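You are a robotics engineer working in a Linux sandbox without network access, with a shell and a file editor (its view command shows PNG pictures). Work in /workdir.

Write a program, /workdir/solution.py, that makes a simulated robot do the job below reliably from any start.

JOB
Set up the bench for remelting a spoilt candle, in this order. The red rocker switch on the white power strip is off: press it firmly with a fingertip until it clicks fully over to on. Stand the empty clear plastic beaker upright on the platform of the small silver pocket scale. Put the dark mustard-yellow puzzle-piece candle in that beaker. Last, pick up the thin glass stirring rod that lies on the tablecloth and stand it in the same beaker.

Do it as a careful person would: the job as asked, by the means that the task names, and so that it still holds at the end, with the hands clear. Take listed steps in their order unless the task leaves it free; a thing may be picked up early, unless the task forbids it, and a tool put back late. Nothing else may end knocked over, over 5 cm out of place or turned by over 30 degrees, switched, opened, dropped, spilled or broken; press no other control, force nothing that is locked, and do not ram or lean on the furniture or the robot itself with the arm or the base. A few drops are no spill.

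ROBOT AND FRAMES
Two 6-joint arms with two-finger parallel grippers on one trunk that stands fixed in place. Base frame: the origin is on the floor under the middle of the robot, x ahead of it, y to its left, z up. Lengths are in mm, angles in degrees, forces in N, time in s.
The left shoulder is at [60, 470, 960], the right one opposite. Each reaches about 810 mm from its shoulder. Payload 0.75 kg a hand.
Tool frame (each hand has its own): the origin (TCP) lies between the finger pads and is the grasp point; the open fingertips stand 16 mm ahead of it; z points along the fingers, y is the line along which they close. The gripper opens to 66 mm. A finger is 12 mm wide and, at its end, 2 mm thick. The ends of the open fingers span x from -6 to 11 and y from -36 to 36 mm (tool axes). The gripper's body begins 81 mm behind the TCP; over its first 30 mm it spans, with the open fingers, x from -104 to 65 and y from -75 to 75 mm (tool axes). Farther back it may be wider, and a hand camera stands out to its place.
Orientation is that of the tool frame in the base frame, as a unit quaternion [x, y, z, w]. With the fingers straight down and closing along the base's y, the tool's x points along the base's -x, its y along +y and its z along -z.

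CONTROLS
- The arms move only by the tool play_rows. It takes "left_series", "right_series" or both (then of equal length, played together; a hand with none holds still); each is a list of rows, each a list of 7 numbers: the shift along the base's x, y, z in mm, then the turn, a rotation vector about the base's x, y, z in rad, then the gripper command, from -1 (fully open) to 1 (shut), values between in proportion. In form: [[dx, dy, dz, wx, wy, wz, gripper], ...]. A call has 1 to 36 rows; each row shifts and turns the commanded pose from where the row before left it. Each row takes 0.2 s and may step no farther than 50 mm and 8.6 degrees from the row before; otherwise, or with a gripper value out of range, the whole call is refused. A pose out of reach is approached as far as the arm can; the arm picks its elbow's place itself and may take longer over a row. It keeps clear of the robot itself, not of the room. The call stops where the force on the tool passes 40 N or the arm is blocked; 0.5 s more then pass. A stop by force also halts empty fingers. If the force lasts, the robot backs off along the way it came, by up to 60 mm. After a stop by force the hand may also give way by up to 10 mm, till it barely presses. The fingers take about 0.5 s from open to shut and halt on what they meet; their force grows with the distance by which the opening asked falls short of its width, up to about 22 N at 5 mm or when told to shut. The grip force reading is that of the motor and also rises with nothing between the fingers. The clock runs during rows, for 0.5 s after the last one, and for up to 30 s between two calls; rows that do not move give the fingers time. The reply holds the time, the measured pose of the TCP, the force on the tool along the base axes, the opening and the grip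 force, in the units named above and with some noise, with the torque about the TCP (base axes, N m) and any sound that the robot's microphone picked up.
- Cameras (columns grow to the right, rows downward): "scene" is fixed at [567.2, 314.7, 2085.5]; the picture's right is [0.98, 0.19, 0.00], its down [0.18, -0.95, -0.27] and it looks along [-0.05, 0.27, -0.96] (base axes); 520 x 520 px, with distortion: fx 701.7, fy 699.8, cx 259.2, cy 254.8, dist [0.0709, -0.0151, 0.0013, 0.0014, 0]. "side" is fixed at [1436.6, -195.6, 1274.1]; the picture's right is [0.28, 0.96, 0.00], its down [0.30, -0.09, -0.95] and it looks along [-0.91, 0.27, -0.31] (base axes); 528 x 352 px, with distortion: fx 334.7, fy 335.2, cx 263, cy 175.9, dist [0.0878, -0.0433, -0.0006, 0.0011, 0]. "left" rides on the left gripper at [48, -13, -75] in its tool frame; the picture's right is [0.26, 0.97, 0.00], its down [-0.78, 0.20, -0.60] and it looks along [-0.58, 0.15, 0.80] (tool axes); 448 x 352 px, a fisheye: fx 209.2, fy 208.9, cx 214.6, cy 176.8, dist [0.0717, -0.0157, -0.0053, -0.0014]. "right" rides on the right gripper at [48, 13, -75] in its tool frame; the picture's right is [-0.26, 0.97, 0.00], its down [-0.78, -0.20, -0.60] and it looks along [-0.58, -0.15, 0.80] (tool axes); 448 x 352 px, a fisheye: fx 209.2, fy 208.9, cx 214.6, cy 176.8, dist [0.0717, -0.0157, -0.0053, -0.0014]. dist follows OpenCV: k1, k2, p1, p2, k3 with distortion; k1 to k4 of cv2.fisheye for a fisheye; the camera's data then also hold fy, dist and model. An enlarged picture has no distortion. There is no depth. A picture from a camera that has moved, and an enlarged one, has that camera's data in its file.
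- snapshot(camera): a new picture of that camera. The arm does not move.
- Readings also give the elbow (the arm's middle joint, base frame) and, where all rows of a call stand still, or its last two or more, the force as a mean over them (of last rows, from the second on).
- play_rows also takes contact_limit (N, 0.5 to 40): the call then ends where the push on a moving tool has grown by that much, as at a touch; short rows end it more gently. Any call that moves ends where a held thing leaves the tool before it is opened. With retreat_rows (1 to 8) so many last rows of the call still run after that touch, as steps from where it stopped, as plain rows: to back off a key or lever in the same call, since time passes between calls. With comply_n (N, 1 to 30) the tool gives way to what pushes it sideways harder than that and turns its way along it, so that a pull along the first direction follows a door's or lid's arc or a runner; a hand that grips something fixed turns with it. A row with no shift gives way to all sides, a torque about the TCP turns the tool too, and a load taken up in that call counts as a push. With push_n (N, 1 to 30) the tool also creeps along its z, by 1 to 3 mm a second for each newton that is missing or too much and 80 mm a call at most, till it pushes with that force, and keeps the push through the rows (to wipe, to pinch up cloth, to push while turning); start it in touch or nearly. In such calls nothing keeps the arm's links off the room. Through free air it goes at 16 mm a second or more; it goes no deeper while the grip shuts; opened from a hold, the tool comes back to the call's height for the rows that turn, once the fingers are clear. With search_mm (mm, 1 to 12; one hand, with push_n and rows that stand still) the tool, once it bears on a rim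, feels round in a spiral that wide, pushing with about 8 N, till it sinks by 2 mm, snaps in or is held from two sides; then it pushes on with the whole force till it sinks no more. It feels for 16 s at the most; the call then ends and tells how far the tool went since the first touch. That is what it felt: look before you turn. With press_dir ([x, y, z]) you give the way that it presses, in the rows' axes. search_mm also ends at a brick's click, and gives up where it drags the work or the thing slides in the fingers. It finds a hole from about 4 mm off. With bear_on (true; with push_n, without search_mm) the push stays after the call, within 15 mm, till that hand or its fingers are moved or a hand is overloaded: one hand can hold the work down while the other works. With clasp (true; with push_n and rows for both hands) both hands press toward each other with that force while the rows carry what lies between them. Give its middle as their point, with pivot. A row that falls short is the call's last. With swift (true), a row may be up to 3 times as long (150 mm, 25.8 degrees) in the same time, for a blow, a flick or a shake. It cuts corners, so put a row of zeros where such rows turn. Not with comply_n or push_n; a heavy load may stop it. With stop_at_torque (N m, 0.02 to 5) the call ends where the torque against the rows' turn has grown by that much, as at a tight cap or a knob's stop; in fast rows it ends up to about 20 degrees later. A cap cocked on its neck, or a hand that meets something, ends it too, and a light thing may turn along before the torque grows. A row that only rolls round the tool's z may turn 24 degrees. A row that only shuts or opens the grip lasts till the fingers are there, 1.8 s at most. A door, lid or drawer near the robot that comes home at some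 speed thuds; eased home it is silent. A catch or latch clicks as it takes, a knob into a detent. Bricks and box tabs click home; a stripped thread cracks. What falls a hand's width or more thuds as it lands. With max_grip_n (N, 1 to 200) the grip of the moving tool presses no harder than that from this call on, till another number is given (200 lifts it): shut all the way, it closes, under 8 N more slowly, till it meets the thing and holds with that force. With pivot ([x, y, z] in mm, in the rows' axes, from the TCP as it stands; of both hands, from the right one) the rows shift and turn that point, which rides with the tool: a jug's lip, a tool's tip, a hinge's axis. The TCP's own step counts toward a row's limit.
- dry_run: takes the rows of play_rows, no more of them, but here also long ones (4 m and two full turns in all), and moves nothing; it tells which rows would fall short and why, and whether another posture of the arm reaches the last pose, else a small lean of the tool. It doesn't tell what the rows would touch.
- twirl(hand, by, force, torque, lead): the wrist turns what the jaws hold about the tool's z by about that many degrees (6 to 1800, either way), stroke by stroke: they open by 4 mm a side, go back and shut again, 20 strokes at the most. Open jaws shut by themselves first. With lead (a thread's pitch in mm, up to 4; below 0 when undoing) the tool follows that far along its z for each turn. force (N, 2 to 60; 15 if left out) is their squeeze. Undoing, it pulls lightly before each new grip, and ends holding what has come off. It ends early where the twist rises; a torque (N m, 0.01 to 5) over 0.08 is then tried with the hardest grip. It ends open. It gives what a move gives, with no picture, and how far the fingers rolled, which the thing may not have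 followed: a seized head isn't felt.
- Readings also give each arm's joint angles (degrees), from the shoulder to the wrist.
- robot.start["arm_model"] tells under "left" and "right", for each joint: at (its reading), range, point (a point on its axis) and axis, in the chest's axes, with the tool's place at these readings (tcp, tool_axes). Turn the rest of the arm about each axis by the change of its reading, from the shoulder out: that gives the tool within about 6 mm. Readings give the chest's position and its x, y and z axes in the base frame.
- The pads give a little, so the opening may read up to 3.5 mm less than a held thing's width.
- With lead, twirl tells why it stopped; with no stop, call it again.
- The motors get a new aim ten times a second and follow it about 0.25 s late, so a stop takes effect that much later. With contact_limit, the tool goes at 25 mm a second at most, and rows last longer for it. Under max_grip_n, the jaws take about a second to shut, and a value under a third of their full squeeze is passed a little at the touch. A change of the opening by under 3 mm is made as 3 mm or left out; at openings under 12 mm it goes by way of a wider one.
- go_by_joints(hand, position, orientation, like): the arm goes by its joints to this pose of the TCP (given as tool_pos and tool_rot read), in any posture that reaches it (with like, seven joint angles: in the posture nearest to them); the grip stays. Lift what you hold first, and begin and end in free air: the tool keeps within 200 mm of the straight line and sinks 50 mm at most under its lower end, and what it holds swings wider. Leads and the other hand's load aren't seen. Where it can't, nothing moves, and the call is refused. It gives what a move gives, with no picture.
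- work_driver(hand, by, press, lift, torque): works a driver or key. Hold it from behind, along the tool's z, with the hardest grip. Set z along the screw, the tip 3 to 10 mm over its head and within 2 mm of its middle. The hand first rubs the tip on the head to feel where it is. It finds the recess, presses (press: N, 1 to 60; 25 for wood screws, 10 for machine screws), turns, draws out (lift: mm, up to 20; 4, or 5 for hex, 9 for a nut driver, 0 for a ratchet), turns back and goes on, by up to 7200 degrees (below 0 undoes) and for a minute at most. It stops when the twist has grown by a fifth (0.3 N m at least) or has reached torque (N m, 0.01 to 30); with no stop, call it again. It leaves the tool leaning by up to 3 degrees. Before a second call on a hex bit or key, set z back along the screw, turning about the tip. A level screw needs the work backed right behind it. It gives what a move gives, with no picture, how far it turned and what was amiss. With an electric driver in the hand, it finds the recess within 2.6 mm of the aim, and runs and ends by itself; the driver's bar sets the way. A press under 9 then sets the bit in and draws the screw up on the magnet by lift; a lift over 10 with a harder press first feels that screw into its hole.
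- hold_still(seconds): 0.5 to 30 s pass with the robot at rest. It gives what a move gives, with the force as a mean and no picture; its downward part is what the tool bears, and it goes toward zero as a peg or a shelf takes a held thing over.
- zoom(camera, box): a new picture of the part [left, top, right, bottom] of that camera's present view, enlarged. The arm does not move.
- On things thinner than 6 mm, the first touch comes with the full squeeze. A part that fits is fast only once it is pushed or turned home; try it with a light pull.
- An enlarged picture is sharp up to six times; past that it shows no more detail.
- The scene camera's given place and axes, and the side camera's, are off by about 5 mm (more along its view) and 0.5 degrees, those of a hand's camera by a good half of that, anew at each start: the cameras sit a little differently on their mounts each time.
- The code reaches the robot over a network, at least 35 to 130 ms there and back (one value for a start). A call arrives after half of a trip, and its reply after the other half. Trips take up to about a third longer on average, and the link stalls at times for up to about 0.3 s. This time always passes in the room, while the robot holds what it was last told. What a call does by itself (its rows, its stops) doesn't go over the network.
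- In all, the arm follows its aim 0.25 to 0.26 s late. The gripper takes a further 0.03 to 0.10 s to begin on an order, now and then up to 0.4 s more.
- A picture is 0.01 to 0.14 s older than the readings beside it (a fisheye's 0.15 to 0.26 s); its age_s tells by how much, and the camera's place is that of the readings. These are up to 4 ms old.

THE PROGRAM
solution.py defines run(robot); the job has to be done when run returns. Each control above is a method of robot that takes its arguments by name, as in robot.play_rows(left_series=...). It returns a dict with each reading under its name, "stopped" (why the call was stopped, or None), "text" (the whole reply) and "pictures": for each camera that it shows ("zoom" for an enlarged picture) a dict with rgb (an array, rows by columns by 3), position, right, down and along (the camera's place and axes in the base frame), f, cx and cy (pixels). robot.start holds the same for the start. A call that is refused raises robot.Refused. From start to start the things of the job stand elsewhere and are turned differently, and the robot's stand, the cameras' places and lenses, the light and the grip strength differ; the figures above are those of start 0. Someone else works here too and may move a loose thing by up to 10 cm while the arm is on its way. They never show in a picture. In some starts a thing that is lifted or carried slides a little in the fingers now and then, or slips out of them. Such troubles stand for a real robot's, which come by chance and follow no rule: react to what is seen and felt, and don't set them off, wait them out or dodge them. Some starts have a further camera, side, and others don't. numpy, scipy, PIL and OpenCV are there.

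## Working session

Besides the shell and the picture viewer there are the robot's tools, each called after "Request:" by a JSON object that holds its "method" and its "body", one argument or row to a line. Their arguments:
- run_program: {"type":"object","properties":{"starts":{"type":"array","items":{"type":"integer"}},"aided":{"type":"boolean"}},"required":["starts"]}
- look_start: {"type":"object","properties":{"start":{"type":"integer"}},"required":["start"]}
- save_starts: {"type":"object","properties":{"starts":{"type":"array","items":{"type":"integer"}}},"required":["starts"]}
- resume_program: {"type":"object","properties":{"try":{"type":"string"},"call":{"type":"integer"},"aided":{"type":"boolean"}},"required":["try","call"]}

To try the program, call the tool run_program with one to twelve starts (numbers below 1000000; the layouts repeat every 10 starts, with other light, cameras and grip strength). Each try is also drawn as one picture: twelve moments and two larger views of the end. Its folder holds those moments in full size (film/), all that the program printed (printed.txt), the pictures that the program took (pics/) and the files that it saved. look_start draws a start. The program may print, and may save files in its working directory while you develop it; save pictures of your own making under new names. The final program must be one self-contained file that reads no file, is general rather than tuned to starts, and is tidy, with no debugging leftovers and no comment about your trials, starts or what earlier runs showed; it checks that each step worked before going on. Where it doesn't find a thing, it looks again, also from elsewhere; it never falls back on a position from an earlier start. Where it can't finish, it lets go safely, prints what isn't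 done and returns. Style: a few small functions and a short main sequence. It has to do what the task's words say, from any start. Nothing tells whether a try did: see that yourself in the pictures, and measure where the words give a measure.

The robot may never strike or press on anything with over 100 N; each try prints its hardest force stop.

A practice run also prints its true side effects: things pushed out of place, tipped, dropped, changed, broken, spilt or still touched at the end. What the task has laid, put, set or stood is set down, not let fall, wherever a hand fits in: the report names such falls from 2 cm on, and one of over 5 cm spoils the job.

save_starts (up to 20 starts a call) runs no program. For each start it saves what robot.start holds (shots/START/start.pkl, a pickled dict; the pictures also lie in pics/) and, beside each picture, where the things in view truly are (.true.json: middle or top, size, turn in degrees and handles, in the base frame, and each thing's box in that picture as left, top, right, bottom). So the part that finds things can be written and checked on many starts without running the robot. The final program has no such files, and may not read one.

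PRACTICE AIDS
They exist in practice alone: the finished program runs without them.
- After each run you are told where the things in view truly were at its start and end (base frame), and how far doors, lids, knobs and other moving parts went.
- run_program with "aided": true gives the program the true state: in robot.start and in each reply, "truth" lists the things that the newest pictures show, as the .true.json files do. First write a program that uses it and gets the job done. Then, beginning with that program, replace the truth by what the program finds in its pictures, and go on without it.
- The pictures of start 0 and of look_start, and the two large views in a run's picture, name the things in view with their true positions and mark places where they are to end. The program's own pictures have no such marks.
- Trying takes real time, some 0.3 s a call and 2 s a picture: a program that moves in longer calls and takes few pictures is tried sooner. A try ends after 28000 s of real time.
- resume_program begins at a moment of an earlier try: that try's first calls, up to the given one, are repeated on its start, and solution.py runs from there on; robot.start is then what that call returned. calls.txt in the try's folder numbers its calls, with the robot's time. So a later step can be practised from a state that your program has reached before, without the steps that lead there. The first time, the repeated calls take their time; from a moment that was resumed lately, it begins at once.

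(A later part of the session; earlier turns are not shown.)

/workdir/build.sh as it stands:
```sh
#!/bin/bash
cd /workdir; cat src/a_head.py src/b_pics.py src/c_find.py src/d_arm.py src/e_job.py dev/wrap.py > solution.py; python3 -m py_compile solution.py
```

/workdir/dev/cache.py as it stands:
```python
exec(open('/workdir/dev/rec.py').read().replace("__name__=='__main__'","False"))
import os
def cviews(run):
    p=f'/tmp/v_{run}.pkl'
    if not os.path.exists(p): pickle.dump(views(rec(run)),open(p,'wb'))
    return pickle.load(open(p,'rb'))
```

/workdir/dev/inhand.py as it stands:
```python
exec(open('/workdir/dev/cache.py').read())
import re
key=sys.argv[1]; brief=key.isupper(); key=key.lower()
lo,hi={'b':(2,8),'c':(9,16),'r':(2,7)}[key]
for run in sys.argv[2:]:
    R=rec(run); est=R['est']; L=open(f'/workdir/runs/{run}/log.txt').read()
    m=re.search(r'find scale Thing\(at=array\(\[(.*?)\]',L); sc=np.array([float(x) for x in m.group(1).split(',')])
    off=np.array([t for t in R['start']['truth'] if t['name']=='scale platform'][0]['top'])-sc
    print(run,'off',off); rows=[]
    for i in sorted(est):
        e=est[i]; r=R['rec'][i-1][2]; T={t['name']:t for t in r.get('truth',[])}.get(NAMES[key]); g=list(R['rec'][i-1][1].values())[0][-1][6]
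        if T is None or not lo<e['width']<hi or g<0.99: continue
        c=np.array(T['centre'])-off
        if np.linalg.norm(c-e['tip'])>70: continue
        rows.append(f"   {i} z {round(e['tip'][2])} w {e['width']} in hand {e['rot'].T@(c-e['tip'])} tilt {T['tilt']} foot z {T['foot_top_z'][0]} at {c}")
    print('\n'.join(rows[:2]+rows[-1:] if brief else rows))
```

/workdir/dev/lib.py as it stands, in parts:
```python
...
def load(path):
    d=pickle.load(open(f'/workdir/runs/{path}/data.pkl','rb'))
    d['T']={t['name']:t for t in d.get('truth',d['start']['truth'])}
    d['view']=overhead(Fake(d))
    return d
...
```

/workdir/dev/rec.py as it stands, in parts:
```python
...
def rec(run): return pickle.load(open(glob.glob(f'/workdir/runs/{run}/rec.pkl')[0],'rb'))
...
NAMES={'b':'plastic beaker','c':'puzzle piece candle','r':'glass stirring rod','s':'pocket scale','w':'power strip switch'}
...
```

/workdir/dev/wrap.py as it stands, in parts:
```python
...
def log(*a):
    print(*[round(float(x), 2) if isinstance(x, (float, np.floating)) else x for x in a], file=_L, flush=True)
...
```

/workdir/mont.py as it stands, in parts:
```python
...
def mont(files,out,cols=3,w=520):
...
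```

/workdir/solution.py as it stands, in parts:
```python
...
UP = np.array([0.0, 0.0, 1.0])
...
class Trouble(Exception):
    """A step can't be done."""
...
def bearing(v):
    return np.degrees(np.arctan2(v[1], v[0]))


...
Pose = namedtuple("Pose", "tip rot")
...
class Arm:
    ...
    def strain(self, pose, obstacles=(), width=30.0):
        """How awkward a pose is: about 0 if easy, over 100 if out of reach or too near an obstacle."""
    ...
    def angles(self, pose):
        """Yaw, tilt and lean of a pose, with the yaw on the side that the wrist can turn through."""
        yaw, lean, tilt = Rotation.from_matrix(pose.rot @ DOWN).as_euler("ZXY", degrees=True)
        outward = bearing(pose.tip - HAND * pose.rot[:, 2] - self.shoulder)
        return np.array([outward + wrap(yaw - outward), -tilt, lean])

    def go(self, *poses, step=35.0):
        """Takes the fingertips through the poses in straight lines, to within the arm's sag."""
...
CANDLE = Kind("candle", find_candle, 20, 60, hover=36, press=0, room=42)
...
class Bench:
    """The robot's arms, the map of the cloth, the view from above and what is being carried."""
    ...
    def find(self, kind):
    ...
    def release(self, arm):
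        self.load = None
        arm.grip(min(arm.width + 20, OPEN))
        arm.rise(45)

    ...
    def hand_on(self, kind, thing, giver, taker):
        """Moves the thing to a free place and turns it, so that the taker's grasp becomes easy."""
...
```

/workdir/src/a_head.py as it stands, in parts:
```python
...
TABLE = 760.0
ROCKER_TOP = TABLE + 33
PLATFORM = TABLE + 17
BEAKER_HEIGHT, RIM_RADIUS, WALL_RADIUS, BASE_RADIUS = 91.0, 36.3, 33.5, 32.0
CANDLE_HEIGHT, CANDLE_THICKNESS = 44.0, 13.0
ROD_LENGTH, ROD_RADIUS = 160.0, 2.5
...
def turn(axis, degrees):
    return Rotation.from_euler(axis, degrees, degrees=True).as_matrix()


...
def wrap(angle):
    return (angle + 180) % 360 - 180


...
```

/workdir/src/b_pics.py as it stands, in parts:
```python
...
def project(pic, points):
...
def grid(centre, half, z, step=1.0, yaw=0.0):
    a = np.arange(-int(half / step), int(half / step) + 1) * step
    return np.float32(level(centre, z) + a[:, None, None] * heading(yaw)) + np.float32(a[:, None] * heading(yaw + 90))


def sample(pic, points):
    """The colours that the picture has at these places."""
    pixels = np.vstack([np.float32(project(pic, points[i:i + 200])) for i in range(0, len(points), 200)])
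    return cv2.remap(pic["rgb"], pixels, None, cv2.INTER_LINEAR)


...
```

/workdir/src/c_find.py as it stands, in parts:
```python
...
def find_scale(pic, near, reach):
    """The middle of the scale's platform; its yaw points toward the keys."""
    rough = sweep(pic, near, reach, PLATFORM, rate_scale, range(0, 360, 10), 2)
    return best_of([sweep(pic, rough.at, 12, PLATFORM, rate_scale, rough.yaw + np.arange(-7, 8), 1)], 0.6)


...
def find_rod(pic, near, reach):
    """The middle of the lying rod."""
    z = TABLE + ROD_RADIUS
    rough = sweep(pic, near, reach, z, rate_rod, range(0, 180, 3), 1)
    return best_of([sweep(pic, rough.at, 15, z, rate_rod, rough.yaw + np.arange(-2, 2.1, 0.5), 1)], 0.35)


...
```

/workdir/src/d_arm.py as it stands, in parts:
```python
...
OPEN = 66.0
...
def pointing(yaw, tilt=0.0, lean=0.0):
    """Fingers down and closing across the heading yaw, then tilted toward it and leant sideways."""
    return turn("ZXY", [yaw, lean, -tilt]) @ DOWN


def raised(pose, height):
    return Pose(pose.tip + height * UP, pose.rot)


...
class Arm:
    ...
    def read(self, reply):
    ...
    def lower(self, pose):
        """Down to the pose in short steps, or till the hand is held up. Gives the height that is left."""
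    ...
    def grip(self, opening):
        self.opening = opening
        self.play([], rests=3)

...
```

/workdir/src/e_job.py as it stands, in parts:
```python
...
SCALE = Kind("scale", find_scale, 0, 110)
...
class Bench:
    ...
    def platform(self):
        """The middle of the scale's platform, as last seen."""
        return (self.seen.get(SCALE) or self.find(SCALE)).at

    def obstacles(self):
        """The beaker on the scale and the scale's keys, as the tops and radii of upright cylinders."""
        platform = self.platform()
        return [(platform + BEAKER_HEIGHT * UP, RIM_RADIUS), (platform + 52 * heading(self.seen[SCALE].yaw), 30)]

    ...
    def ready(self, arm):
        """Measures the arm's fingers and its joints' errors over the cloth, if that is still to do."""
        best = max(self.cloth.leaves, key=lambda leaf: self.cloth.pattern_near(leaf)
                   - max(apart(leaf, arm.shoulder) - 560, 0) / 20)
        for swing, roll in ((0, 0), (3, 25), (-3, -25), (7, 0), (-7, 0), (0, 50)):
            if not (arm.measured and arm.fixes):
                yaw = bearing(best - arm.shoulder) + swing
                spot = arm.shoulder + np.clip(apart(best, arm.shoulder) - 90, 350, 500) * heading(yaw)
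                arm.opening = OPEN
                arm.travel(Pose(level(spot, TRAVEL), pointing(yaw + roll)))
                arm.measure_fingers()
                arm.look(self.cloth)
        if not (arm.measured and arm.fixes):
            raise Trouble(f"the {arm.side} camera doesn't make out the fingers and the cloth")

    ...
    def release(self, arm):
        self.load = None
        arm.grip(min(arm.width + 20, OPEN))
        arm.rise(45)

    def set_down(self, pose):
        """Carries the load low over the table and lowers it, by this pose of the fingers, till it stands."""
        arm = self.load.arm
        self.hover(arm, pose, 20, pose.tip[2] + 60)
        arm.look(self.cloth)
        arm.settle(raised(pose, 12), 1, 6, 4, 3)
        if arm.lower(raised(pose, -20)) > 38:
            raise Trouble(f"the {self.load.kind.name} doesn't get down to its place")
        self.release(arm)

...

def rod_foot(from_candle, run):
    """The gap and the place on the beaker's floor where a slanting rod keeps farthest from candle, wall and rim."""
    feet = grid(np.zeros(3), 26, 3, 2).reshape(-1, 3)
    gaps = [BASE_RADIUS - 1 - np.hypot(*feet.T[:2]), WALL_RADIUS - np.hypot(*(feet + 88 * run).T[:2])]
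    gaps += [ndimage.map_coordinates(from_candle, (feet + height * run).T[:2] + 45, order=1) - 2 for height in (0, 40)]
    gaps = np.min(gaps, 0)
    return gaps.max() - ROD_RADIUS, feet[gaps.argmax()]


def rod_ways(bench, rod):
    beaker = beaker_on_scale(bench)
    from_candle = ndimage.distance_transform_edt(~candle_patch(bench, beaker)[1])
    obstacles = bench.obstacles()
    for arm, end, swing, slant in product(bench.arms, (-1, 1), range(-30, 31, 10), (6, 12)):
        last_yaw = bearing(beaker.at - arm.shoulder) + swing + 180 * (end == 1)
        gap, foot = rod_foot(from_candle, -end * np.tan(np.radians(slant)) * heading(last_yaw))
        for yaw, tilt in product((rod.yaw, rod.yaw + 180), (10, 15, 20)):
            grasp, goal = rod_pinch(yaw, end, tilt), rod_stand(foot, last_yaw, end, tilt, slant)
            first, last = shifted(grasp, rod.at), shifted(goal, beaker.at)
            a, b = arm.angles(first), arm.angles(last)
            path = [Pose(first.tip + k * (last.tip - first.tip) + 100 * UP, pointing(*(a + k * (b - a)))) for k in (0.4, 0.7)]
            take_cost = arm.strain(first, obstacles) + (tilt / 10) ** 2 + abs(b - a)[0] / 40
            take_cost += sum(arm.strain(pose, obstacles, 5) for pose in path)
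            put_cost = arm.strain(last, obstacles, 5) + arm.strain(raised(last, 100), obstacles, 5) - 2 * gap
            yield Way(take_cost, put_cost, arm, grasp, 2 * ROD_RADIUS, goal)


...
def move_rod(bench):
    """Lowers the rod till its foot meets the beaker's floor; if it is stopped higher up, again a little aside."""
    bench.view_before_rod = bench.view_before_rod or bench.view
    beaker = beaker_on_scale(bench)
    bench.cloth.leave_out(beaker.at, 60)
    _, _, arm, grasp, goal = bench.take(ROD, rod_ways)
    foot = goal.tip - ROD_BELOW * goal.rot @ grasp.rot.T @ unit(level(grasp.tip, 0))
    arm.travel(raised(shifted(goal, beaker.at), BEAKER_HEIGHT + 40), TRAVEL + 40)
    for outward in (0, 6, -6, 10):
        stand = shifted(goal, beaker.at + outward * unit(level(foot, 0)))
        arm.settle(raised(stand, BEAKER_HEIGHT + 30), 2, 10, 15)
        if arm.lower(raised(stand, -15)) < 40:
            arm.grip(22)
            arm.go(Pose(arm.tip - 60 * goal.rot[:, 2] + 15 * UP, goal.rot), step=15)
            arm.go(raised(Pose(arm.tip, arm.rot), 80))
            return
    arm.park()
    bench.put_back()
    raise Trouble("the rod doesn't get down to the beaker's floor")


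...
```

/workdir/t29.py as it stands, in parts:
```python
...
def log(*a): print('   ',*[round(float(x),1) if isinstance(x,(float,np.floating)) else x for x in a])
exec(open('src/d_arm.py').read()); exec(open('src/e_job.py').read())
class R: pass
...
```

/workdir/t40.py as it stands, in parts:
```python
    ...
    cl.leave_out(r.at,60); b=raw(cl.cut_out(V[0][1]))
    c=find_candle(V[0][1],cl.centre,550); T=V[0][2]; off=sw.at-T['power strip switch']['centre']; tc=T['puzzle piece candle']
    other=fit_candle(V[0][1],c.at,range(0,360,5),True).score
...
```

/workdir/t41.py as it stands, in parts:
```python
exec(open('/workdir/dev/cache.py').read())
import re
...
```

View /workdir/runs/021_start70/film.png

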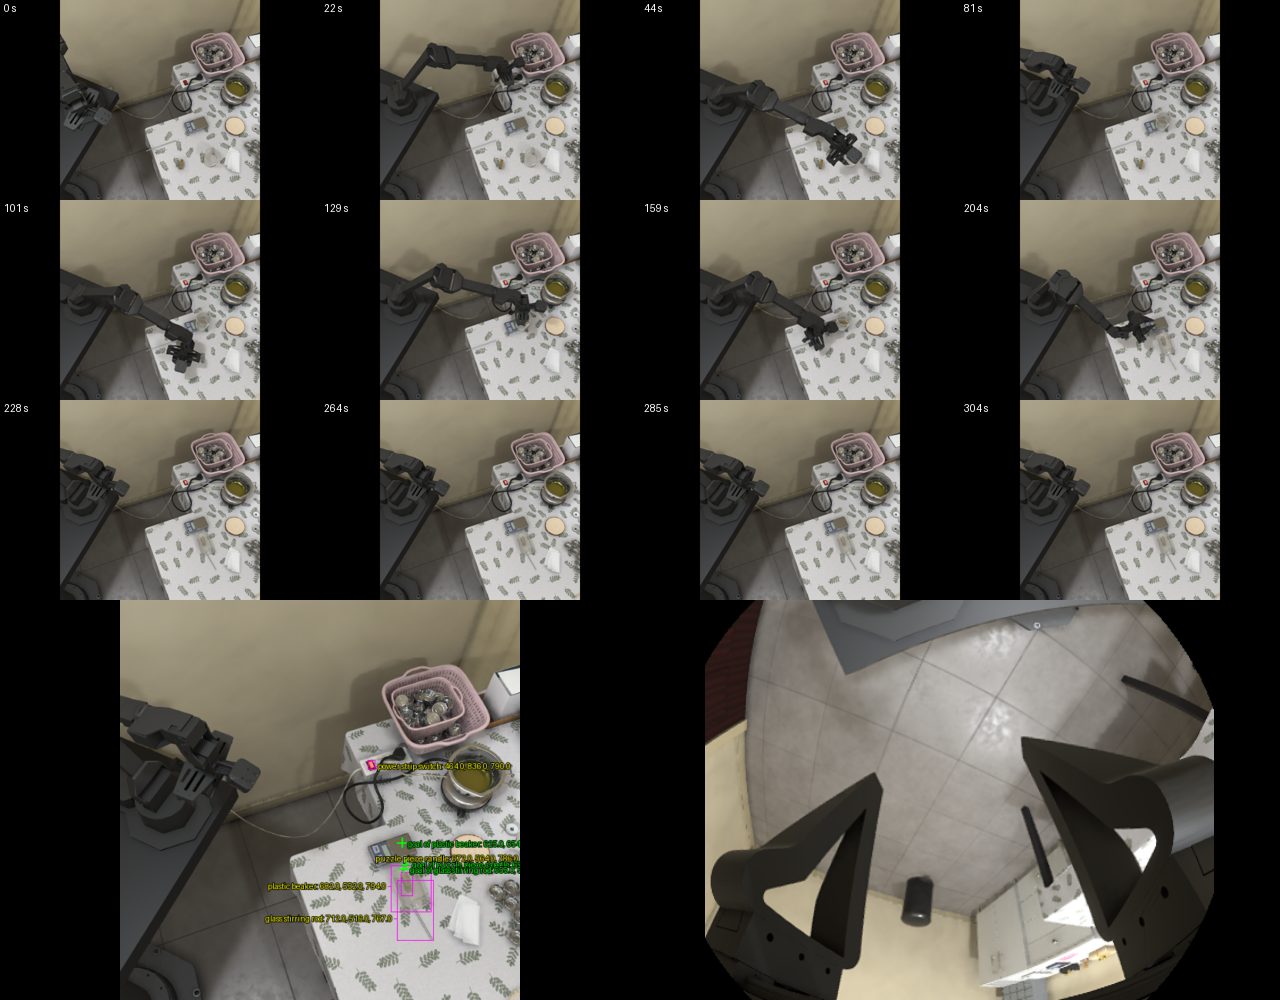

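```bash
cd /workdir; cat > t42.py <<'E'
exec(open('/workdir/dev/cache.py').read())
import re
for run in sys.argv[1:]:
    R=rec(run); est=R['est']; L=open(f'runs/{run}/log.txt').read()
    m=re.search(r'find scale Thing\(at=array\(\[(.*?)\]',L); sc=np.array([float(x) for x in m.group(1).split(',')])
    P=[t for t in R['start']['truth'] if t['name']=='scale platform'][0]; off=np.array(P['top'])-sc
    ms=re.findall(r'on scale Thing\(at=array\(\[(.*?)\].*\) \[(.*?)\]',L)
    meas=np.array([float(x) for x in ms[0][0].split(',')])-np.array([float(x) for x in ms[0][1].split()])
    way=re.findall(r'way beaker \S+ \S+ (\w+) \[(.*?)\]',L)[-1]
    rows=[]
    for i in sorted(est):
        e=est[i]; r=R['rec'][i-1][2]; T={t['name']:t for t in r.get('truth',[])}.get(NAMES['b'])
        if T is None: continue
        c=np.array(T['centre'])-P['top']
        if np.hypot(*c[:2])<25 and np.linalg.norm(e['tip']-sc)<140 and e['width']>2:
            rows.append(f"{c[:2].astype(int)}z{int(T['foot_top_z'][0]-777)}t{T['tilt']}".replace('  ',' ').replace('[ ','['))
            if e['width']>15 and len(rows)>2 and est[max(k for k in est if k<i)]['width']>15: break
    print(run,way[0],way[1],'measured',meas[:2],'\n    ',' '.join(rows[-10:]))
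print(P)
E
python3 t42.py 021_start{62,63,70,71,76,78} 020_start{50,56,61,62,63,66} 019_start{50,52,54,55,56,57}
```

```text
021_start62 right 50.5 30.   7.  measured [4. 0.] 
     [1 -8]z57t3 [3 -5]z31t3 [3 -3]z18t3 [2 -1]z11t3 [1 -2]z3t3 [2 -1]z-1t3 [3 1]z-1t3 [4 1]z-1t3 [3 2]z0t0 [3 0]z0t0
021_start63 right 41. 30. -7. measured [0. 2.] 
     [-3 -3]z17t2 [-2 -2]z14t2 [-1 0]z14t2 [-1 0]z10t2 [1 2]z6t3 [0 0]z-1t3 [1 2]z-1t3 [1 2]z-1t3 [3 2]z0t0 [1 0]z0t0
021_start70 left -18.2  35.    7.  measured [ 6. -5.] 
     [2 -1]z23t2 [5 -2]z15t3 [5 -3]z11t3 [4 -2]z9t3 [3 -3]z4t3 [5 -2]z-1t3 [7 -1]z-1t4 [8 -1]z-1t4 [6 -7]z-1t5 [7 -6]z0t0
021_start71 left -79.4  30.    7.  measured [-3. -9.] 
     [-5 4]z34t1 [-3 -1]z30t2 [-2 -2]z15t2 [-2 -2]z11t2 [-2 -2]z4t2 [-1 -3]z-1t2 [0 -4]z-1t2 [0 -4]z0t1 [-1 -4]z0t1 [-4 -8]z0t0
021_start76 left -66.6  20.    7.  measured [ 1. -4.] 
     [-2 -2]z25t0 [0 -3]z25t0 [4 -4]z17t1 [1 -2]z10t0 [1 -1]z5t1 [2 -2]z0t1 [3 -2]z0t1 [4 -3]z-1t2 [3 -3]z0t0 [2 -4]z0t0
021_start78 left -75.4  35.    7.  measured [-3. -5.] 
     [-1 -5]z14t1 [-2 -5]z12t1 [-3 -3]z9t1 [-2 -4]z8t1 [-1 -3]z2t1 [0 -4]z0t1 [1 -5]z0t1 [1 -5]z0t1 [-2 -4]z-1t3 [-4 -4]z0t0
020_start50 left 23.3 40.  -7.  measured [5. 2.] 
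     [-4 -2]z7t2 [0 2]z7t2 [0 2]z7t2 [2 2]z5t2 [1 1]z-1t3 [3 2]z-1t3 [4 3]z-2t4 [4 3]z-2t5 [-2 4]z-4t11 [4 4]z0t0
020_start56 left -50.8  15.   -7.  measured [ 4. -3.] 
     [-4 1]z54t4 [3 3]z28t4 [2 1]z19t3 [3 1]z9t3 [1 1]z2t3 [3 0]z-1t4 [5 -1]z-1t3 [5 -1]z-1t2 [5 -3]z0t0 [5 -3]z0t0
020_start61 left -80.  30.   7. measured [-3. -5.] 
     [-3 0]z23t1 [-1 -1]z24t1 [0 -4]z17t1 [-2 -1]z9t1 [-1 -2]z3t1 [-1 -3]z0t0 [0 -4]z0t0 [0 -4]z0t0 [-2 -4]z0t1 [-4 -5]z0t0
020_start62 right 50.6 30.   7.  measured [1. 4.] 
     [3 2]z17t4 [0 -1]z6t4 [-1 -3]z5t4 [0 -1]z4t4 [1 0]z0t4 [3 3]z-1t4 [5 4]z-1t4 [4 4]z-1t4 [4 7]z0t0 [3 2]z0t0
020_start63 right 41. 30. -7. measured [-5.  3.] 
     [0 5]z14t1 [-1 4]z7t1 [-1 3]z3t1 [0 5]z2t2 [1 5]z-1t2 [1 6]z-1t3 [1 6]z-1t3 [1 6]z-1t3 [3 7]z0t0 [-3 2]z0t0
020_start66 left -49.4  15.    7.  measured [ 0. -6.] 
     [0 -3]z30t1 [0 -3]z20t1 [-1 -4]z19t1 [-1 -5]z12t1 [-1 -5]z5t1 [-1 -5]z0t1 [1 -7]z-1t1 [1 -8]z-1t2 [1 -6]z0t0 [1 -6]z0t0
019_start50 left 23.3 40.  -7.  measured [2. 1.] 
     [-6 -4]z30t2 [-2 0]z19t2 [-3 -1]z14t2 [-1 2]z13t2 [-2 1]z3t2 [-1 2]z-1t3 [-1 2]z-1t3 [-1 2]z-1t3 [1 2]z0t1 [1 3]z0t0
019_start52 right 51.4 30.   7.  measured [2. 2.] 
     [2 -9]z50t3 [2 -4]z23t3 [2 -3]z11t3 [2 -1]z-1t3 [2 -1]z-1t3 [3 0]z-1t3 [2 2]z0t0 [2 2]z0t0
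019_start54 right 48.1 30.   7.  measured [1. 2.] 
     [-2 -4]z49t3 [1 -3]z23t2 [2 -1]z12t2 [2 0]z0t2 [2 0]z0t2 [2 0]z-1t2 [1 1]z0t0 [1 1]z0t0
019_start55 left -69.3  40.    7.  measured [ 2. -5.] 
     [-11 -6]z30t2 [-3 -3]z20t3 [-3 -2]z16t2 [0 -5]z15t2 [-1 -3]z6t3 [0 -3]z-1t3 [0 -4]z-1t2 [1 -5]z-1t2 [3 -5]z0t0 [3 -5]z0t0
019_start56 left -50.8  15.   -7.  measured [1. 0.] 
     [-9 0]z51t3 [-1 2]z23t2 [1 2]z14t2 [2 2]z0t2 [1 2]z-1t2 [1 0]z0t0 [1 0]z0t0
019_start57 left -65.  30.   7. measured [ 0. -1.] 
     [-4 1]z20t2 [-4 0]z9t2 [0 -4]z10t2 [0 -4]z10t2 [-1 -2]z8t2 [0 -2]z4t2 [0 -1]z-1t2 [0 -1]z-1t3 [1 -1]z0t0 [1 -1]z0t0
{'name': 'scale platform', 'top': [504.0, 70.0, 777.0], 'size': [52.0, 58.0], 'yaw': -90.0}
```

```bash
cd /workdir && python3 - <<'E'
p='src/e_job.py'; s=open(p).read()
s=s.replace("arm.grip(min(arm.width + 20, OPEN))","arm.grip(min(arm.width + 32, OPEN))")
s=s.replace("if arm.lower(raised(pose, -20)) > 38:","if arm.lower(raised(pose, -3)) > 22:")
old=s[s.index("def rod_foot"):s.index("def rod_ways")]
new='''def rod_foot(from_candle, scale, run):
    """The gap and the place on the beaker's floor where a slanting rod keeps farthest from candle, wall and rim,
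    and from the platform's edge, over which it would tip the beaker."""
    feet = grid(np.zeros(3), 26, 3, 2).reshape(-1, 3)
    gaps = [BASE_RADIUS - 1 - np.hypot(*feet.T[:2]), WALL_RADIUS - np.hypot(*(feet + 88 * run).T[:2]),
            PLATFORM_WIDTH / 2 - abs((feet - scale.at) @ turn("z", scale.yaw)).max(1)]
    gaps += [ndimage.map_coordinates(from_candle, (feet + height * run).T[:2] + 45, order=1) - 1 for height in (0, 40)]
    gaps = np.min(gaps, 0)
    return gaps.max() - ROD_RADIUS, feet[gaps.argmax()]


'''
s=s.replace(old,new)
s=s.replace('''    obstacles = bench.obstacles()
    for arm, end, swing''','''    obstacles, scale = bench.obstacles(), bench.seen[SCALE]._replace(at=bench.platform() - beaker.at)
    for arm, end, swing''')
s=s.replace("rod_foot(from_candle, -end *","rod_foot(from_candle, scale, -end *")
s=s.replace('''"""Lowers the rod till its foot meets the beaker's floor; if it is stopped higher up, again a little aside."""''',
 '''"""Lowers the rod's foot to the beaker's floor, without pressing; if it is held up, again a little aside."""''')
s=s.replace("if arm.lower(raised(stand, -15)) < 40:","if arm.lower(raised(stand, 5)) < 20:")
open(p,'w').write(s)
p='src/a_head.py'; s=open(p).read()
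s=s.replace("PLATFORM = TABLE + 17\n","PLATFORM, PLATFORM_WIDTH = TABLE + 17, 52.0\n")
open(p,'w').write(s)
E
./build.sh; cat > t43.py <<'E'
exec(open('/workdir/dev/cache.py').read())
import re
# rod foot error: estimate vs truth, near the floor
for run in sys.argv[1:]:
    R=rec(run); est=R['est']; L=open(f'runs/{run}/log.txt').read()
    m=re.search(r'find scale Thing\(at=array\(\[(.*?)\]',L); sc=np.array([float(x) for x in m.group(1).split(',')])
    off=np.array([t for t in R['start']['truth'] if t['name']=='scale platform'][0]['top'])-sc
    w=re.findall(r'way rod \S+ \S+ (\w+) \[(.*?)\] \[(.*?)\] goal \[(.*?)\]',L)
    if not w: continue
    goal=np.array([float(x) for x in w[-1][3].split()]); ang=[float(x) for x in w[-1][1].split()]
    b=np.array([float(x) for x in re.findall(r'on scale Thing\(at=array\(\[(.*?)\]',L[:L.rindex('way rod')])[-1].split(',')])
    best=None
    for i in sorted(est):
        e=est[i]; T={t['name']:t for t in R['rec'][i-1][2].get('truth',[])}.get(NAMES['r'])
        if T and 2<e['width']<6 and 785<T['foot_top_z'][0]<812 and T['foot_top_z'][1]>930: best=(e,T)
    if not best: continue
    e,T=best; c=np.array(T['centre'])-off
    axis=e['rot']@(pointing(0,ang[1]).T@[1,0,0]); axis*=-np.sign(axis[2])
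    pred=e['tip']+42*axis
    print(run,'centre err',c-pred,'tip miss',(e['tip']-b-goal)[:2],'tilt true',min(T['tilt'],180-T['tilt']),'est',round(np.degrees(np.arccos(-axis[2])),1),'floor at',round(e['tip'][2]-(T['foot_top_z'][0]-781)-b[2]-goal[2],1))
E
python3 t43.py 021_start{62,63,70,71,76,78} 020_start{50,56,61,63,66} 019_start{52,54,55,57} 018_start{40,41,43,48,49}; python3 t29.py 0 | grep "way rod" | cut -c1-170
```

```text
    way rod 2.9 -8.0 left [ 44.5 -10.    0. ] [27.8 27.3  0.4] goal [ 10.8 -12.8 124.3] giver 2.8 left taker -10.3 left
    way rod 3.6 -6.9 right [  0.5 -10.    0. ] [39.   0.3  0.4] goal [ -5.9 -10.1 124.3] giver 3.5 right taker -10.4 left
    way rod 3.6 -7.0 right [  0.5 -10.    0. ] [39.   0.3  0.4] goal [ -5.9 -10.1 124.3] giver 3.6 right taker -10.4 left
    way rod 3.5 -7.0 right [  0.5 -10.    0. ] [39.   0.3  0.4] goal [ -5.8 -10.3 124.3] giver 3.4 right taker -10.3 left
    way rod 3.6 -6.9 right [ -0. -10.   0.] [39.   0.   0.4] goal [ -5.9  -9.9 124.3] giver 3.6 right taker -10.4 left
    way rod 3.0 -8.2 left [ -0.5 -10.    0. ] [39.  -0.3  0.4] goal [ -1.2 -18.1 124.3] giver 2.9 left taker -10.6 left
    way rod 3.1 -8.6 left [  0.5 -10.    0. ] [39.   0.3  0.4] goal [ -3.3 -16.5 124.3] giver 3.0 left taker -10.5 left
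    way rod 3.5 -9.0 left [ -0.5 -10.    0. ] [39.  -0.3  0.4] goal [ -3.5 -18.6 124.3] giver 3.3 left taker -10.5 left
    way rod 5.1 -10.5 left [-180.   10.    0.] [39.  -0.   0.4] goal [ -3.5 -18.7 124.3] giver 3.4 left taker -10.5 left
    way rod 3.0 -8.6 left [  0. -10.   0.] [39.   0.   0.4] goal [ -3.3 -16.3 124.3] giver 2.9 left taker -10.5 leftTraceback (most recent call last):
  File "/workdir/t43.py", line 18, in <module>
    axis=e['rot']@(pointing(0,ang[1]).T@[1,0,0]); axis*=-np.sign(axis[2])
                   ^^^^^^^^
NameError: name 'pointing' is not defined
```

```bash
cd /workdir && sed -i "1a exec(open('src/d_arm.py').read())" t43.py && python3 t43.py 021_start{62,63,70,71,76,78} 020_start{50,56,61,63,66} 019_start{52,54,55,57} 018_start{40,41,43,48,49}
```

```text
021_start63 centre err [-0.5 -2.3  0.9] tip miss [ 0.4 -1. ] tilt true 6 est 5.9 floor at 0.6
021_start70 centre err [-0.9 -2.8  4.2] tip miss [-1.2  0. ] tilt true 5 est 4.9 floor at -2.7
021_start71 centre err [ 7.  -0.4 19.1] tip miss [-0.5 -1. ] tilt true 6 est 6.4 floor at -17.6
021_start76 centre err [-1.8  0.5  4.9] tip miss [-1.  0.] tilt true 3 est 3.3 floor at -3.2
021_start78 centre err [-5.7 -1.1  4. ] tip miss [ 0.1 -0.4] tilt true 6 est 5.1 floor at -2.4
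020_start50 centre err [0.5 1.  2.4] tip miss [ 0.6 -0.7] tilt true 6 est 5.8 floor at -1.9
020_start56 centre err [-5.3  0.2  1.9] tip miss [-0.5 -0.3] tilt true 3 est 3.2 floor at -0.3
020_start61 centre err [ 4.  -4.9  0. ] tip miss [-1.   0.4] tilt true 6 est 5.8 floor at 1.4
020_start63 centre err [-0.4 -1.6  1.1] tip miss [ 0.4 -0.8] tilt true 6 est 6.1 floor at 0.4
020_start66 centre err [-3.1  7.2 -4.7] tip miss [ 0. -0.] tilt true 3 est 4.1 floor at 6.3
019_start52 centre err [ 1.5 -1.8  7.6] tip miss [-0.4  0.2] tilt true 6 est 6.0 floor at -6.1
019_start54 centre err [-1.9 -0.2  4.3] tip miss [-0.2 -0.4] tilt true 6 est 5.8 floor at -2.8
019_start55 centre err [-2.8 -2.5  4.6] tip miss [0.5 0.5] tilt true 6 est 6.0 floor at -3.2
019_start57 centre err [-0.4  2.4  6.6] tip miss [-0.6 -1.3] tilt true 6 est 6.1 floor at -5.2
018_start40 centre err [-7.6 -4.5 -4.2] tip miss [0.  0.4] tilt true 7 est 6.1 floor at 5.6
018_start41 centre err [ 0.1 -0.3  1.4] tip miss [0.2 0.8] tilt true 6 est 6.3 floor at -1.0
018_start43 centre err [-8.2 -2.9 -2.2] tip miss [ 15.2 -24.8] tilt true 6 est 0.7 floor at 5.9
018_start48 centre err [-2.2 -0.2 -4.4] tip miss [-0.   1.2] tilt true 8 est 7.4 floor at 4.8
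018_start49 centre err [-7.1 -2.6 10.6] tip miss [0.  0.5] tilt true 7 est 6.4 floor at -10.2
```

```bash
cd /workdir && python3 dev/inhand.py R 021_start71 018_start49 019_start52 | cut -c1-120; grep -E "find rod|sight rod|way rod" runs/021_start71/log.txt runs/018_start49/log.txt | cut -c1-200; cat > t44.py <<'E'
exec(open('/workdir/dev/cache.py').read())
runs=['015_start0','015_start1','015_start5','015_start6','015_start8']+[f'016_start{k}' for k in (32,33,34,35,36,37)]+[f'018_start{k}' for k in (40,41,43,48,49)]+[f'019_start{k}' for k in (50,52,54,55,56,57)]+[f'020_start{k}' for k in (61,62,63,66)]+[f'021_start{k}' for k in (70,71,76,78)]
p='/tmp/rodviews.pkl'
if not os.path.exists(p):
    S=[]
    for run in runs:
        V=cviews(run); T=V[0][2]; sc=find_scale(V[0][1],np.array(T['scale platform']['top'],float),40); off=np.array(T['scale platform']['top'])-sc.at
        for i,v,t in V:
            r=t.get('glass stirring rod')
            if r and r['centre'][2]<765 and (i==V[0][0] or i==V[min(3,len(V)-1)][0] or i==V[-2][0]):
                at=np.array(r['centre'])-off; x,y=project(v,at).astype(int); x0,y0=max(x-320,0),max(y-320,0)
                S.append((run,i,dict(v,rgb=np.float16(v['rgb'][y0:y+320,x0:x+320]),cx=v['cx']-x0,cy=v['cy']-y0),at,r['yaw']+90))
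        os.remove(f'/tmp/v_{run}.pkl')
    pickle.dump(S,open(p,'wb'))
S=pickle.load(open(p,'rb')); ims=[]
for run,i,v,at,yaw in S:
    v=dict(v,rgb=np.float32(v['rgb'])); r=find_rod(v,at,45); e=(r.at-at)@turn('z',yaw)
    print(run,i,round(r.score,2),e[:2],round(wrap(2*(r.yaw-yaw))/2,1))
    if abs(e[0])>4:
        im=np.uint8(np.clip(sample(v,grid(at,110,762.5,0.5,yaw))[...,::-1]*200,0,255)); ims.append(im)
if ims: mont(ims[:12],'pics/a.png',4,330)
E
python3 t44.py | awk '{printf "%s | ", $0} NR%3==0{print ""}'
```

```text
021_start71 off [ 1.6 -9.2  0. ]
   173 z 761 w 3.6 in hand [34.2  1.8  3.9] tilt 90 foot z 760.0 at [274.4 -12.8 763. ]
   174 z 782 w 3.6 in hand [34.8  2.5  4.1] tilt 91 foot z 779.0 at [275.4  -2.8 783. ]
   201 z 886 w 3.5 in hand [21.3 -2.   8.8] tilt 174 foot z 783.0 at [494.4   9.2 863. ]
018_start49 off [11.8  4.5  0. ]
   191 z 762 w 3.6 in hand [-25.5  -0.3   4. ] tilt 90 foot z 759.0 at [334.2  54.5 762. ]
   192 z 788 w 3.6 in hand [-25.3  -0.2   3.8] tilt 91 foot z 783.0 at [339.2  46.5 788. ]
   207 z 901 w 3.6 in hand [-33.1   2.7  -2.4] tilt 173 foot z 791.0 at [534.2 146.5 870. ]
019_start52 off [ 7.1 -2.4  0. ]
   185 z 761 w 3.5 in hand [-33.5   1.3   5. ] tilt 90 foot z 759.0 at [317.9 -86.6 762. ]
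   186 z 780 w 3.5 in hand [-33.6   1.3   4. ] tilt 91 foot z 775.0 at [323.9 -79.6 781. ]
   212 z 895 w 3.5 in hand [-34.6   2.7   5.1] tilt 173 foot z 781.0 at [517.9  38.4 860. ]
runs/021_start71/log.txt:find rod Thing(at=array([269.5, -13.8, 762.5], dtype=float32), yaw=0.0, score=0.9312443733215332, fallen=False)
runs/021_start71/log.txt:way rod 3.63 -8.67 right [ -0. -10.   0.] [39.   0.   0.4] goal [ -5.9 -10.  124.3] giver 3.63 right taker -12.23 left
runs/021_start71/log.txt:sight rod Thing(at=array([256.5, -13.2, 762.5], dtype=float32), yaw=179.0, score=0.6404712796211243, fallen=False) was [269.5 -13.8 762.5] 0.0 located True
runs/018_start49/log.txt:find rod Thing(at=array([311.2, 125.5, 762.5], dtype=float32), yaw=0.0, score=0.8723462820053101)
runs/018_start49/log.txt:way rod 3.11 -13.74 left [  0. -10.   0.] [39.   0.   0.4] goal [  0.7 -16.5 124.3] giver 2.98 left taker -15.48 left
runs/018_start49/log.txt:sight rod None was [311.2 125.5 762.5] 0.0 located False
runs/018_start49/log.txt:find rod None
runs/018_start49/log.txt:find rod None
runs/018_start49/log.txt:find rod None
runs/018_start49/log.txt:find rod Thing(at=array([330.4,  56.5, 762.5], dtype=float32), yaw=9.5, score=0.6478951573371887)
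runs/018_start49/log.txt:way rod 5.01 -14.66 left [-170.5   10.     0. ] [38.5  6.4  0.4] goal [  2.7 -18.5 124.3] giver 3.44 left taker -14.66 left
runs/018_start49/log.txt:sight rod Thing(at=array([303.6,  52.8, 762.5], dtype=float32), yaw=11.0, score=0.6846643686294556) was [330.4  56.5 762.5] 9.5 located True
015_start0 2 1.01 [-1. -2.] 0.5 | 015_start0 154 1.02 [-2. -2.] 0.5 | 015_start0 211 1.03 [-1. -2.] 0.5 | 
015_start1 2 0.92 [ 1. -3.] 0.5 | 015_start1 146 0.92 [ 1. -3.] 0.5 | 015_start5 2 0.91 [-2. -2.] 0.0 | 
015_start5 165 0.91 [-2. -2.] 0.0 | 015_start6 2 0.9 [ 5. -2.] 0.0 | 015_start6 148 0.9 [-2. -2.] 0.0 | 
015_start8 2 0.91 [-2. -3.] 0.5 | 015_start8 147 0.9 [-2. -3.] 0.5 | 016_start32 2 0.89 [-1.  3.] -1.0 | 
016_start32 125 0.89 [-1.  3.] -1.0 | 016_start32 188 0.88 [-1.  3.] -0.5 | 016_start33 2 0.91 [-1.  0.] 0.0 | 
016_start33 135 0.91 [-1.  0.] 0.0 | 016_start34 2 0.89 [-2. -1.] 1.0 | 016_start34 143 0.9 [-2. -1.] 1.0 | 
016_start34 162 0.89 [-2. -1.] 1.0 | 016_start35 2 0.92 [-3. -4.] 0.5 | 016_start35 95 0.91 [-3. -4.] 0.5 | 
016_start35 158 0.91 [-3. -4.] 0.5 | 016_start36 2 0.91 [-4. -1.] -0.5 | 016_start36 126 0.91 [-4. -1.] -0.5 | 
016_start37 2 0.93 [-2.  0.] 0.0 | 016_start37 123 0.93 [-2.  0.] 0.0 | 018_start40 2 0.99 [-4. -1.] 0.5 | 
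018_start40 131 0.99 [-4. -1.] 0.5 | 018_start41 2 0.82 [-2.   1.1] 1.0 | 018_start41 102 0.84 [ 7.1 -2.6] 1.0 | 
018_start41 141 0.84 [2. 1.] 0.5 | 018_start43 2 0.9 [-1.  1.] 0.0 | 018_start43 136 0.9 [-1.  1.] 0.0 | 
018_start48 2 0.91 [-4.  1.] -1.0 | 018_start48 111 0.91 [-4.  1.] -1.0 | 018_start49 2 0.89 [-4. -0.] -0.5 | 
018_start49 125 0.9 [-3.  0.] -0.5 | 018_start49 154 0.79 [-3.   0.1] -0.5 | 019_start50 2 1.01 [-1.  0.] 0.0 | 
019_start50 132 1.01 [-1.  0.] 0.0 | 019_start50 308 1.02 [-2.  0.] 0.0 | 019_start52 2 0.92 [-1.  0.] 0.0 | 
019_start52 132 0.92 [-1.  0.] 0.0 | 019_start52 153 0.67 [-5.  -0.1] 1.0 | 019_start54 2 0.88 [-4.  0.] 0.5 | 
019_start54 138 0.88 [-4. -0.] 0.5 | 019_start55 2 0.89 [-2.  1.] 0.5 | 019_start55 125 0.89 [-2.  1.] 0.5 | 
019_start56 2 0.92 [-2. -2.] 0.5 | 019_start56 109 0.93 [-2. -2.] 0.5 | 019_start56 309 0.92 [-2. -2.] 0.5 | 
019_start57 2 0.88 [-2.  2.] -0.5 | 019_start57 132 0.88 [-2.  2.] -0.5 | 020_start61 2 0.91 [-4. -0.] 1.0 | 
020_start61 144 0.9 [-4. -0.] 1.0 | 020_start62 2 0.92 [-3.   2.1] -1.0 | 020_start62 127 0.92 [-3.  2.] -1.0 | 
020_start62 347 0.92 [-3.  2.] -1.0 | 020_start63 2 0.92 [-2.  0.] 0.0 | 020_start63 159 0.92 [-2.  0.] 0.0 | 
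020_start66 2 0.89 [-2.  1.] 0.5 | 020_start66 138 0.89 [-2. -0.] -0.5 | 020_start66 157 1.0 [-3.   0.9] 0.0 | 
021_start70 2 0.89 [-2. -0.] 0.5 | 021_start70 146 0.94 [-3. -0.] 0.5 | 021_start71 2 0.91 [-4. -3.] 0.0 | 
021_start71 141 0.93 [-4. -3.] 0.0 | 021_start76 2 0.88 [-2. -2.] -0.5 | 021_start76 106 0.88 [-2. -2.] -0.5 | 
021_start76 159 0.88 [-2. -2.] -0.5 | 021_start78 2 0.9 [-3. -1.] -0.5 | 021_start78 153 0.9 [-2. -1.] -0.5 | 
```

```bash
cd /workdir && sed -i 's/if arm.lower(raised(stand, 5)) < 20:/if arm.lower(raised(stand, 8)) < 18:/' src/e_job.py && ./build.sh && python3 dev/inhand.py C 021_start{62,63,70,71,76,78} | cut -c1-110; grep -E "relay|way candle" runs/021_start76/log.txt | cut -c1-170; python3 dev/rec.py 021_start76 205 260 0 0 r | tail -3
```

```text
021_start62 off [-3.5  1.4  0. ]
   124 z 781 w 12.0 in hand [ 8.4  1.7 -4.6] tilt 1 foot z 760.0 at [355.5  79.6 782. ]
   125 z 810 w 12.0 in hand [ 8.7  1.1 -4.7] tilt 2 foot z 788.0 at [362.5  72.6 811. ]
   145 z 846 w 11.7 in hand [ 8.1 -0.9 -3.8] tilt 7 foot z 820.0 at [512.5  16.6 845. ]
021_start63 off [-3.6 11.4  0. ]
   115 z 781 w 11.8 in hand [10.6  2.  -9.2] tilt 0 foot z 760.0 at [ 457.6 -188.4  782. ]
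   116 z 809 w 11.8 in hand [ 9.2  2.1 -8.9] tilt 3 foot z 788.0 at [ 465.6 -185.4  811. ]
   137 z 848 w 11.8 in hand [ 9.8 -0.6 -7.1] tilt 1 foot z 826.0 at [508.6   8.6 848. ]
021_start70 off [-3.1  7.5  0. ]
   120 z 781 w 12.0 in hand [ 6.2  0.9 -4.4] tilt 0 foot z 760.0 at [619.1 410.5 783. ]
   121 z 815 w 12.0 in hand [ 5.9  0.7 -4. ] tilt 3 foot z 794.0 at [629.1 408.5 817. ]
   142 z 839 w 12.0 in hand [ 7.  -1.5 -0.7] tilt 5 foot z 813.0 at [636.1 640.5 837. ]
021_start71 off [ 1.6 -9.2  0. ]
   115 z 781 w 12.0 in hand [11.5 -0.1 -8.9] tilt 11 foot z 760.0 at [312.4 -99.8 783. ]
   116 z 798 w 11.9 in hand [10.6 -0.8 -9.2] tilt 11 foot z 777.0 at [ 313.4 -102.8  800. ]
   137 z 841 w 11.9 in hand [10.   1.6 -8.3] tilt 5 foot z 819.0 at [499.4  23.2 844. ]
021_start76 off [-2.3 -4.1  0. ]
   133 z 782 w 11.9 in hand [ 8.1 -0.6 -5.7] tilt 17 foot z 761.0 at [410.3 -50.9 785. ]
   134 z 803 w 11.9 in hand [ 8.2 -0.5 -5.7] tilt 18 foot z 781.0 at [413.3 -55.9 805. ]
   155 z 836 w 11.9 in hand [ 6.1  0.  -4.7] tilt 7 foot z 815.0 at [559.3 170.1 839. ]
021_start78 off [3.1 6.5 0. ]
   120 z 781 w 12.0 in hand [ 6.1  0.4 -4.5] tilt 17 foot z 760.0 at [360.9 -75.5 783. ]
   121 z 801 w 12.0 in hand [ 5.9  0.4 -4.8] tilt 18 foot z 779.0 at [363.9 -79.5 803. ]
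   149 z 841 w 12.0 in hand [ 5.1 -0.6 -4.4] tilt 2 foot z 820.0 at [499.9  56.5 843. ]
way candle 42.56 13.5 left [ 18.  20. -16.] [ 4.9 -1.7 22. ] goal [ 6.9 -4.1 59. ] giver 0.42 right taker 12.83 left
215 r [574, 181, 861] yaw -95.0 tilt 177 z [781.0, 941.0]
216 r [574, 181, 861] yaw -96.0 tilt 177 z [781.0, 941.0]
217 r [580, 181, 860] yaw -96.0 tilt 172 z [781.0, 940.0]
```

```bash
cd /workdir && cat > dev/hooks.py <<'E'

# ---- practice hooks: lay the candle flat once (A), or force the relay once for each thing (B)
_take = Bench.take
_done = set()
def _htake(self, kind, find_ways, thing=None):
    c = [t for t in self.robot.start["truth"] if t["name"] == "puzzle piece candle"][0]["centre"]
    mode = "A" if int(c[0]) in MODE_A else "B"
    if kind.name in _done:
        return _take(self, kind, find_ways, thing)
    _done.add(kind.name)
    if mode == "A":
        load = _take(self, kind, find_ways, thing)
        if kind is CANDLE:
            arm = load.arm; yaw, tilt, lean = arm.angles(Pose(arm.tip, arm.rot))
            out = bearing(load.origin - arm.shoulder)
            side = min((-28, 28), key=lambda l: arm.strain(Pose(load.origin + 45 * UP, pointing(yaw, tilt, l))))
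            arm.go(Pose(load.origin + 45 * UP, pointing(yaw, tilt, side)))
            self.release(arm)
            raise Trouble("hook: candle laid flat")
        return load
    thing = thing or self.find(kind)
    ways = list(find_ways(self, thing))
    giver, taker = min(ways, key=lambda way: way.take_cost), min(ways, key=lambda way: way.put_cost)
    self.hand_on(kind, thing, giver, taker)
    return _take(self, kind, find_ways, thing)
Bench.take = _htake
E
./build.sh; (echo "MODE_A = (616, 454, 413)"; cat dev/hooks.py) >> solution.py; python3 -m py_compile solution.py
```

```text
(no output)
```

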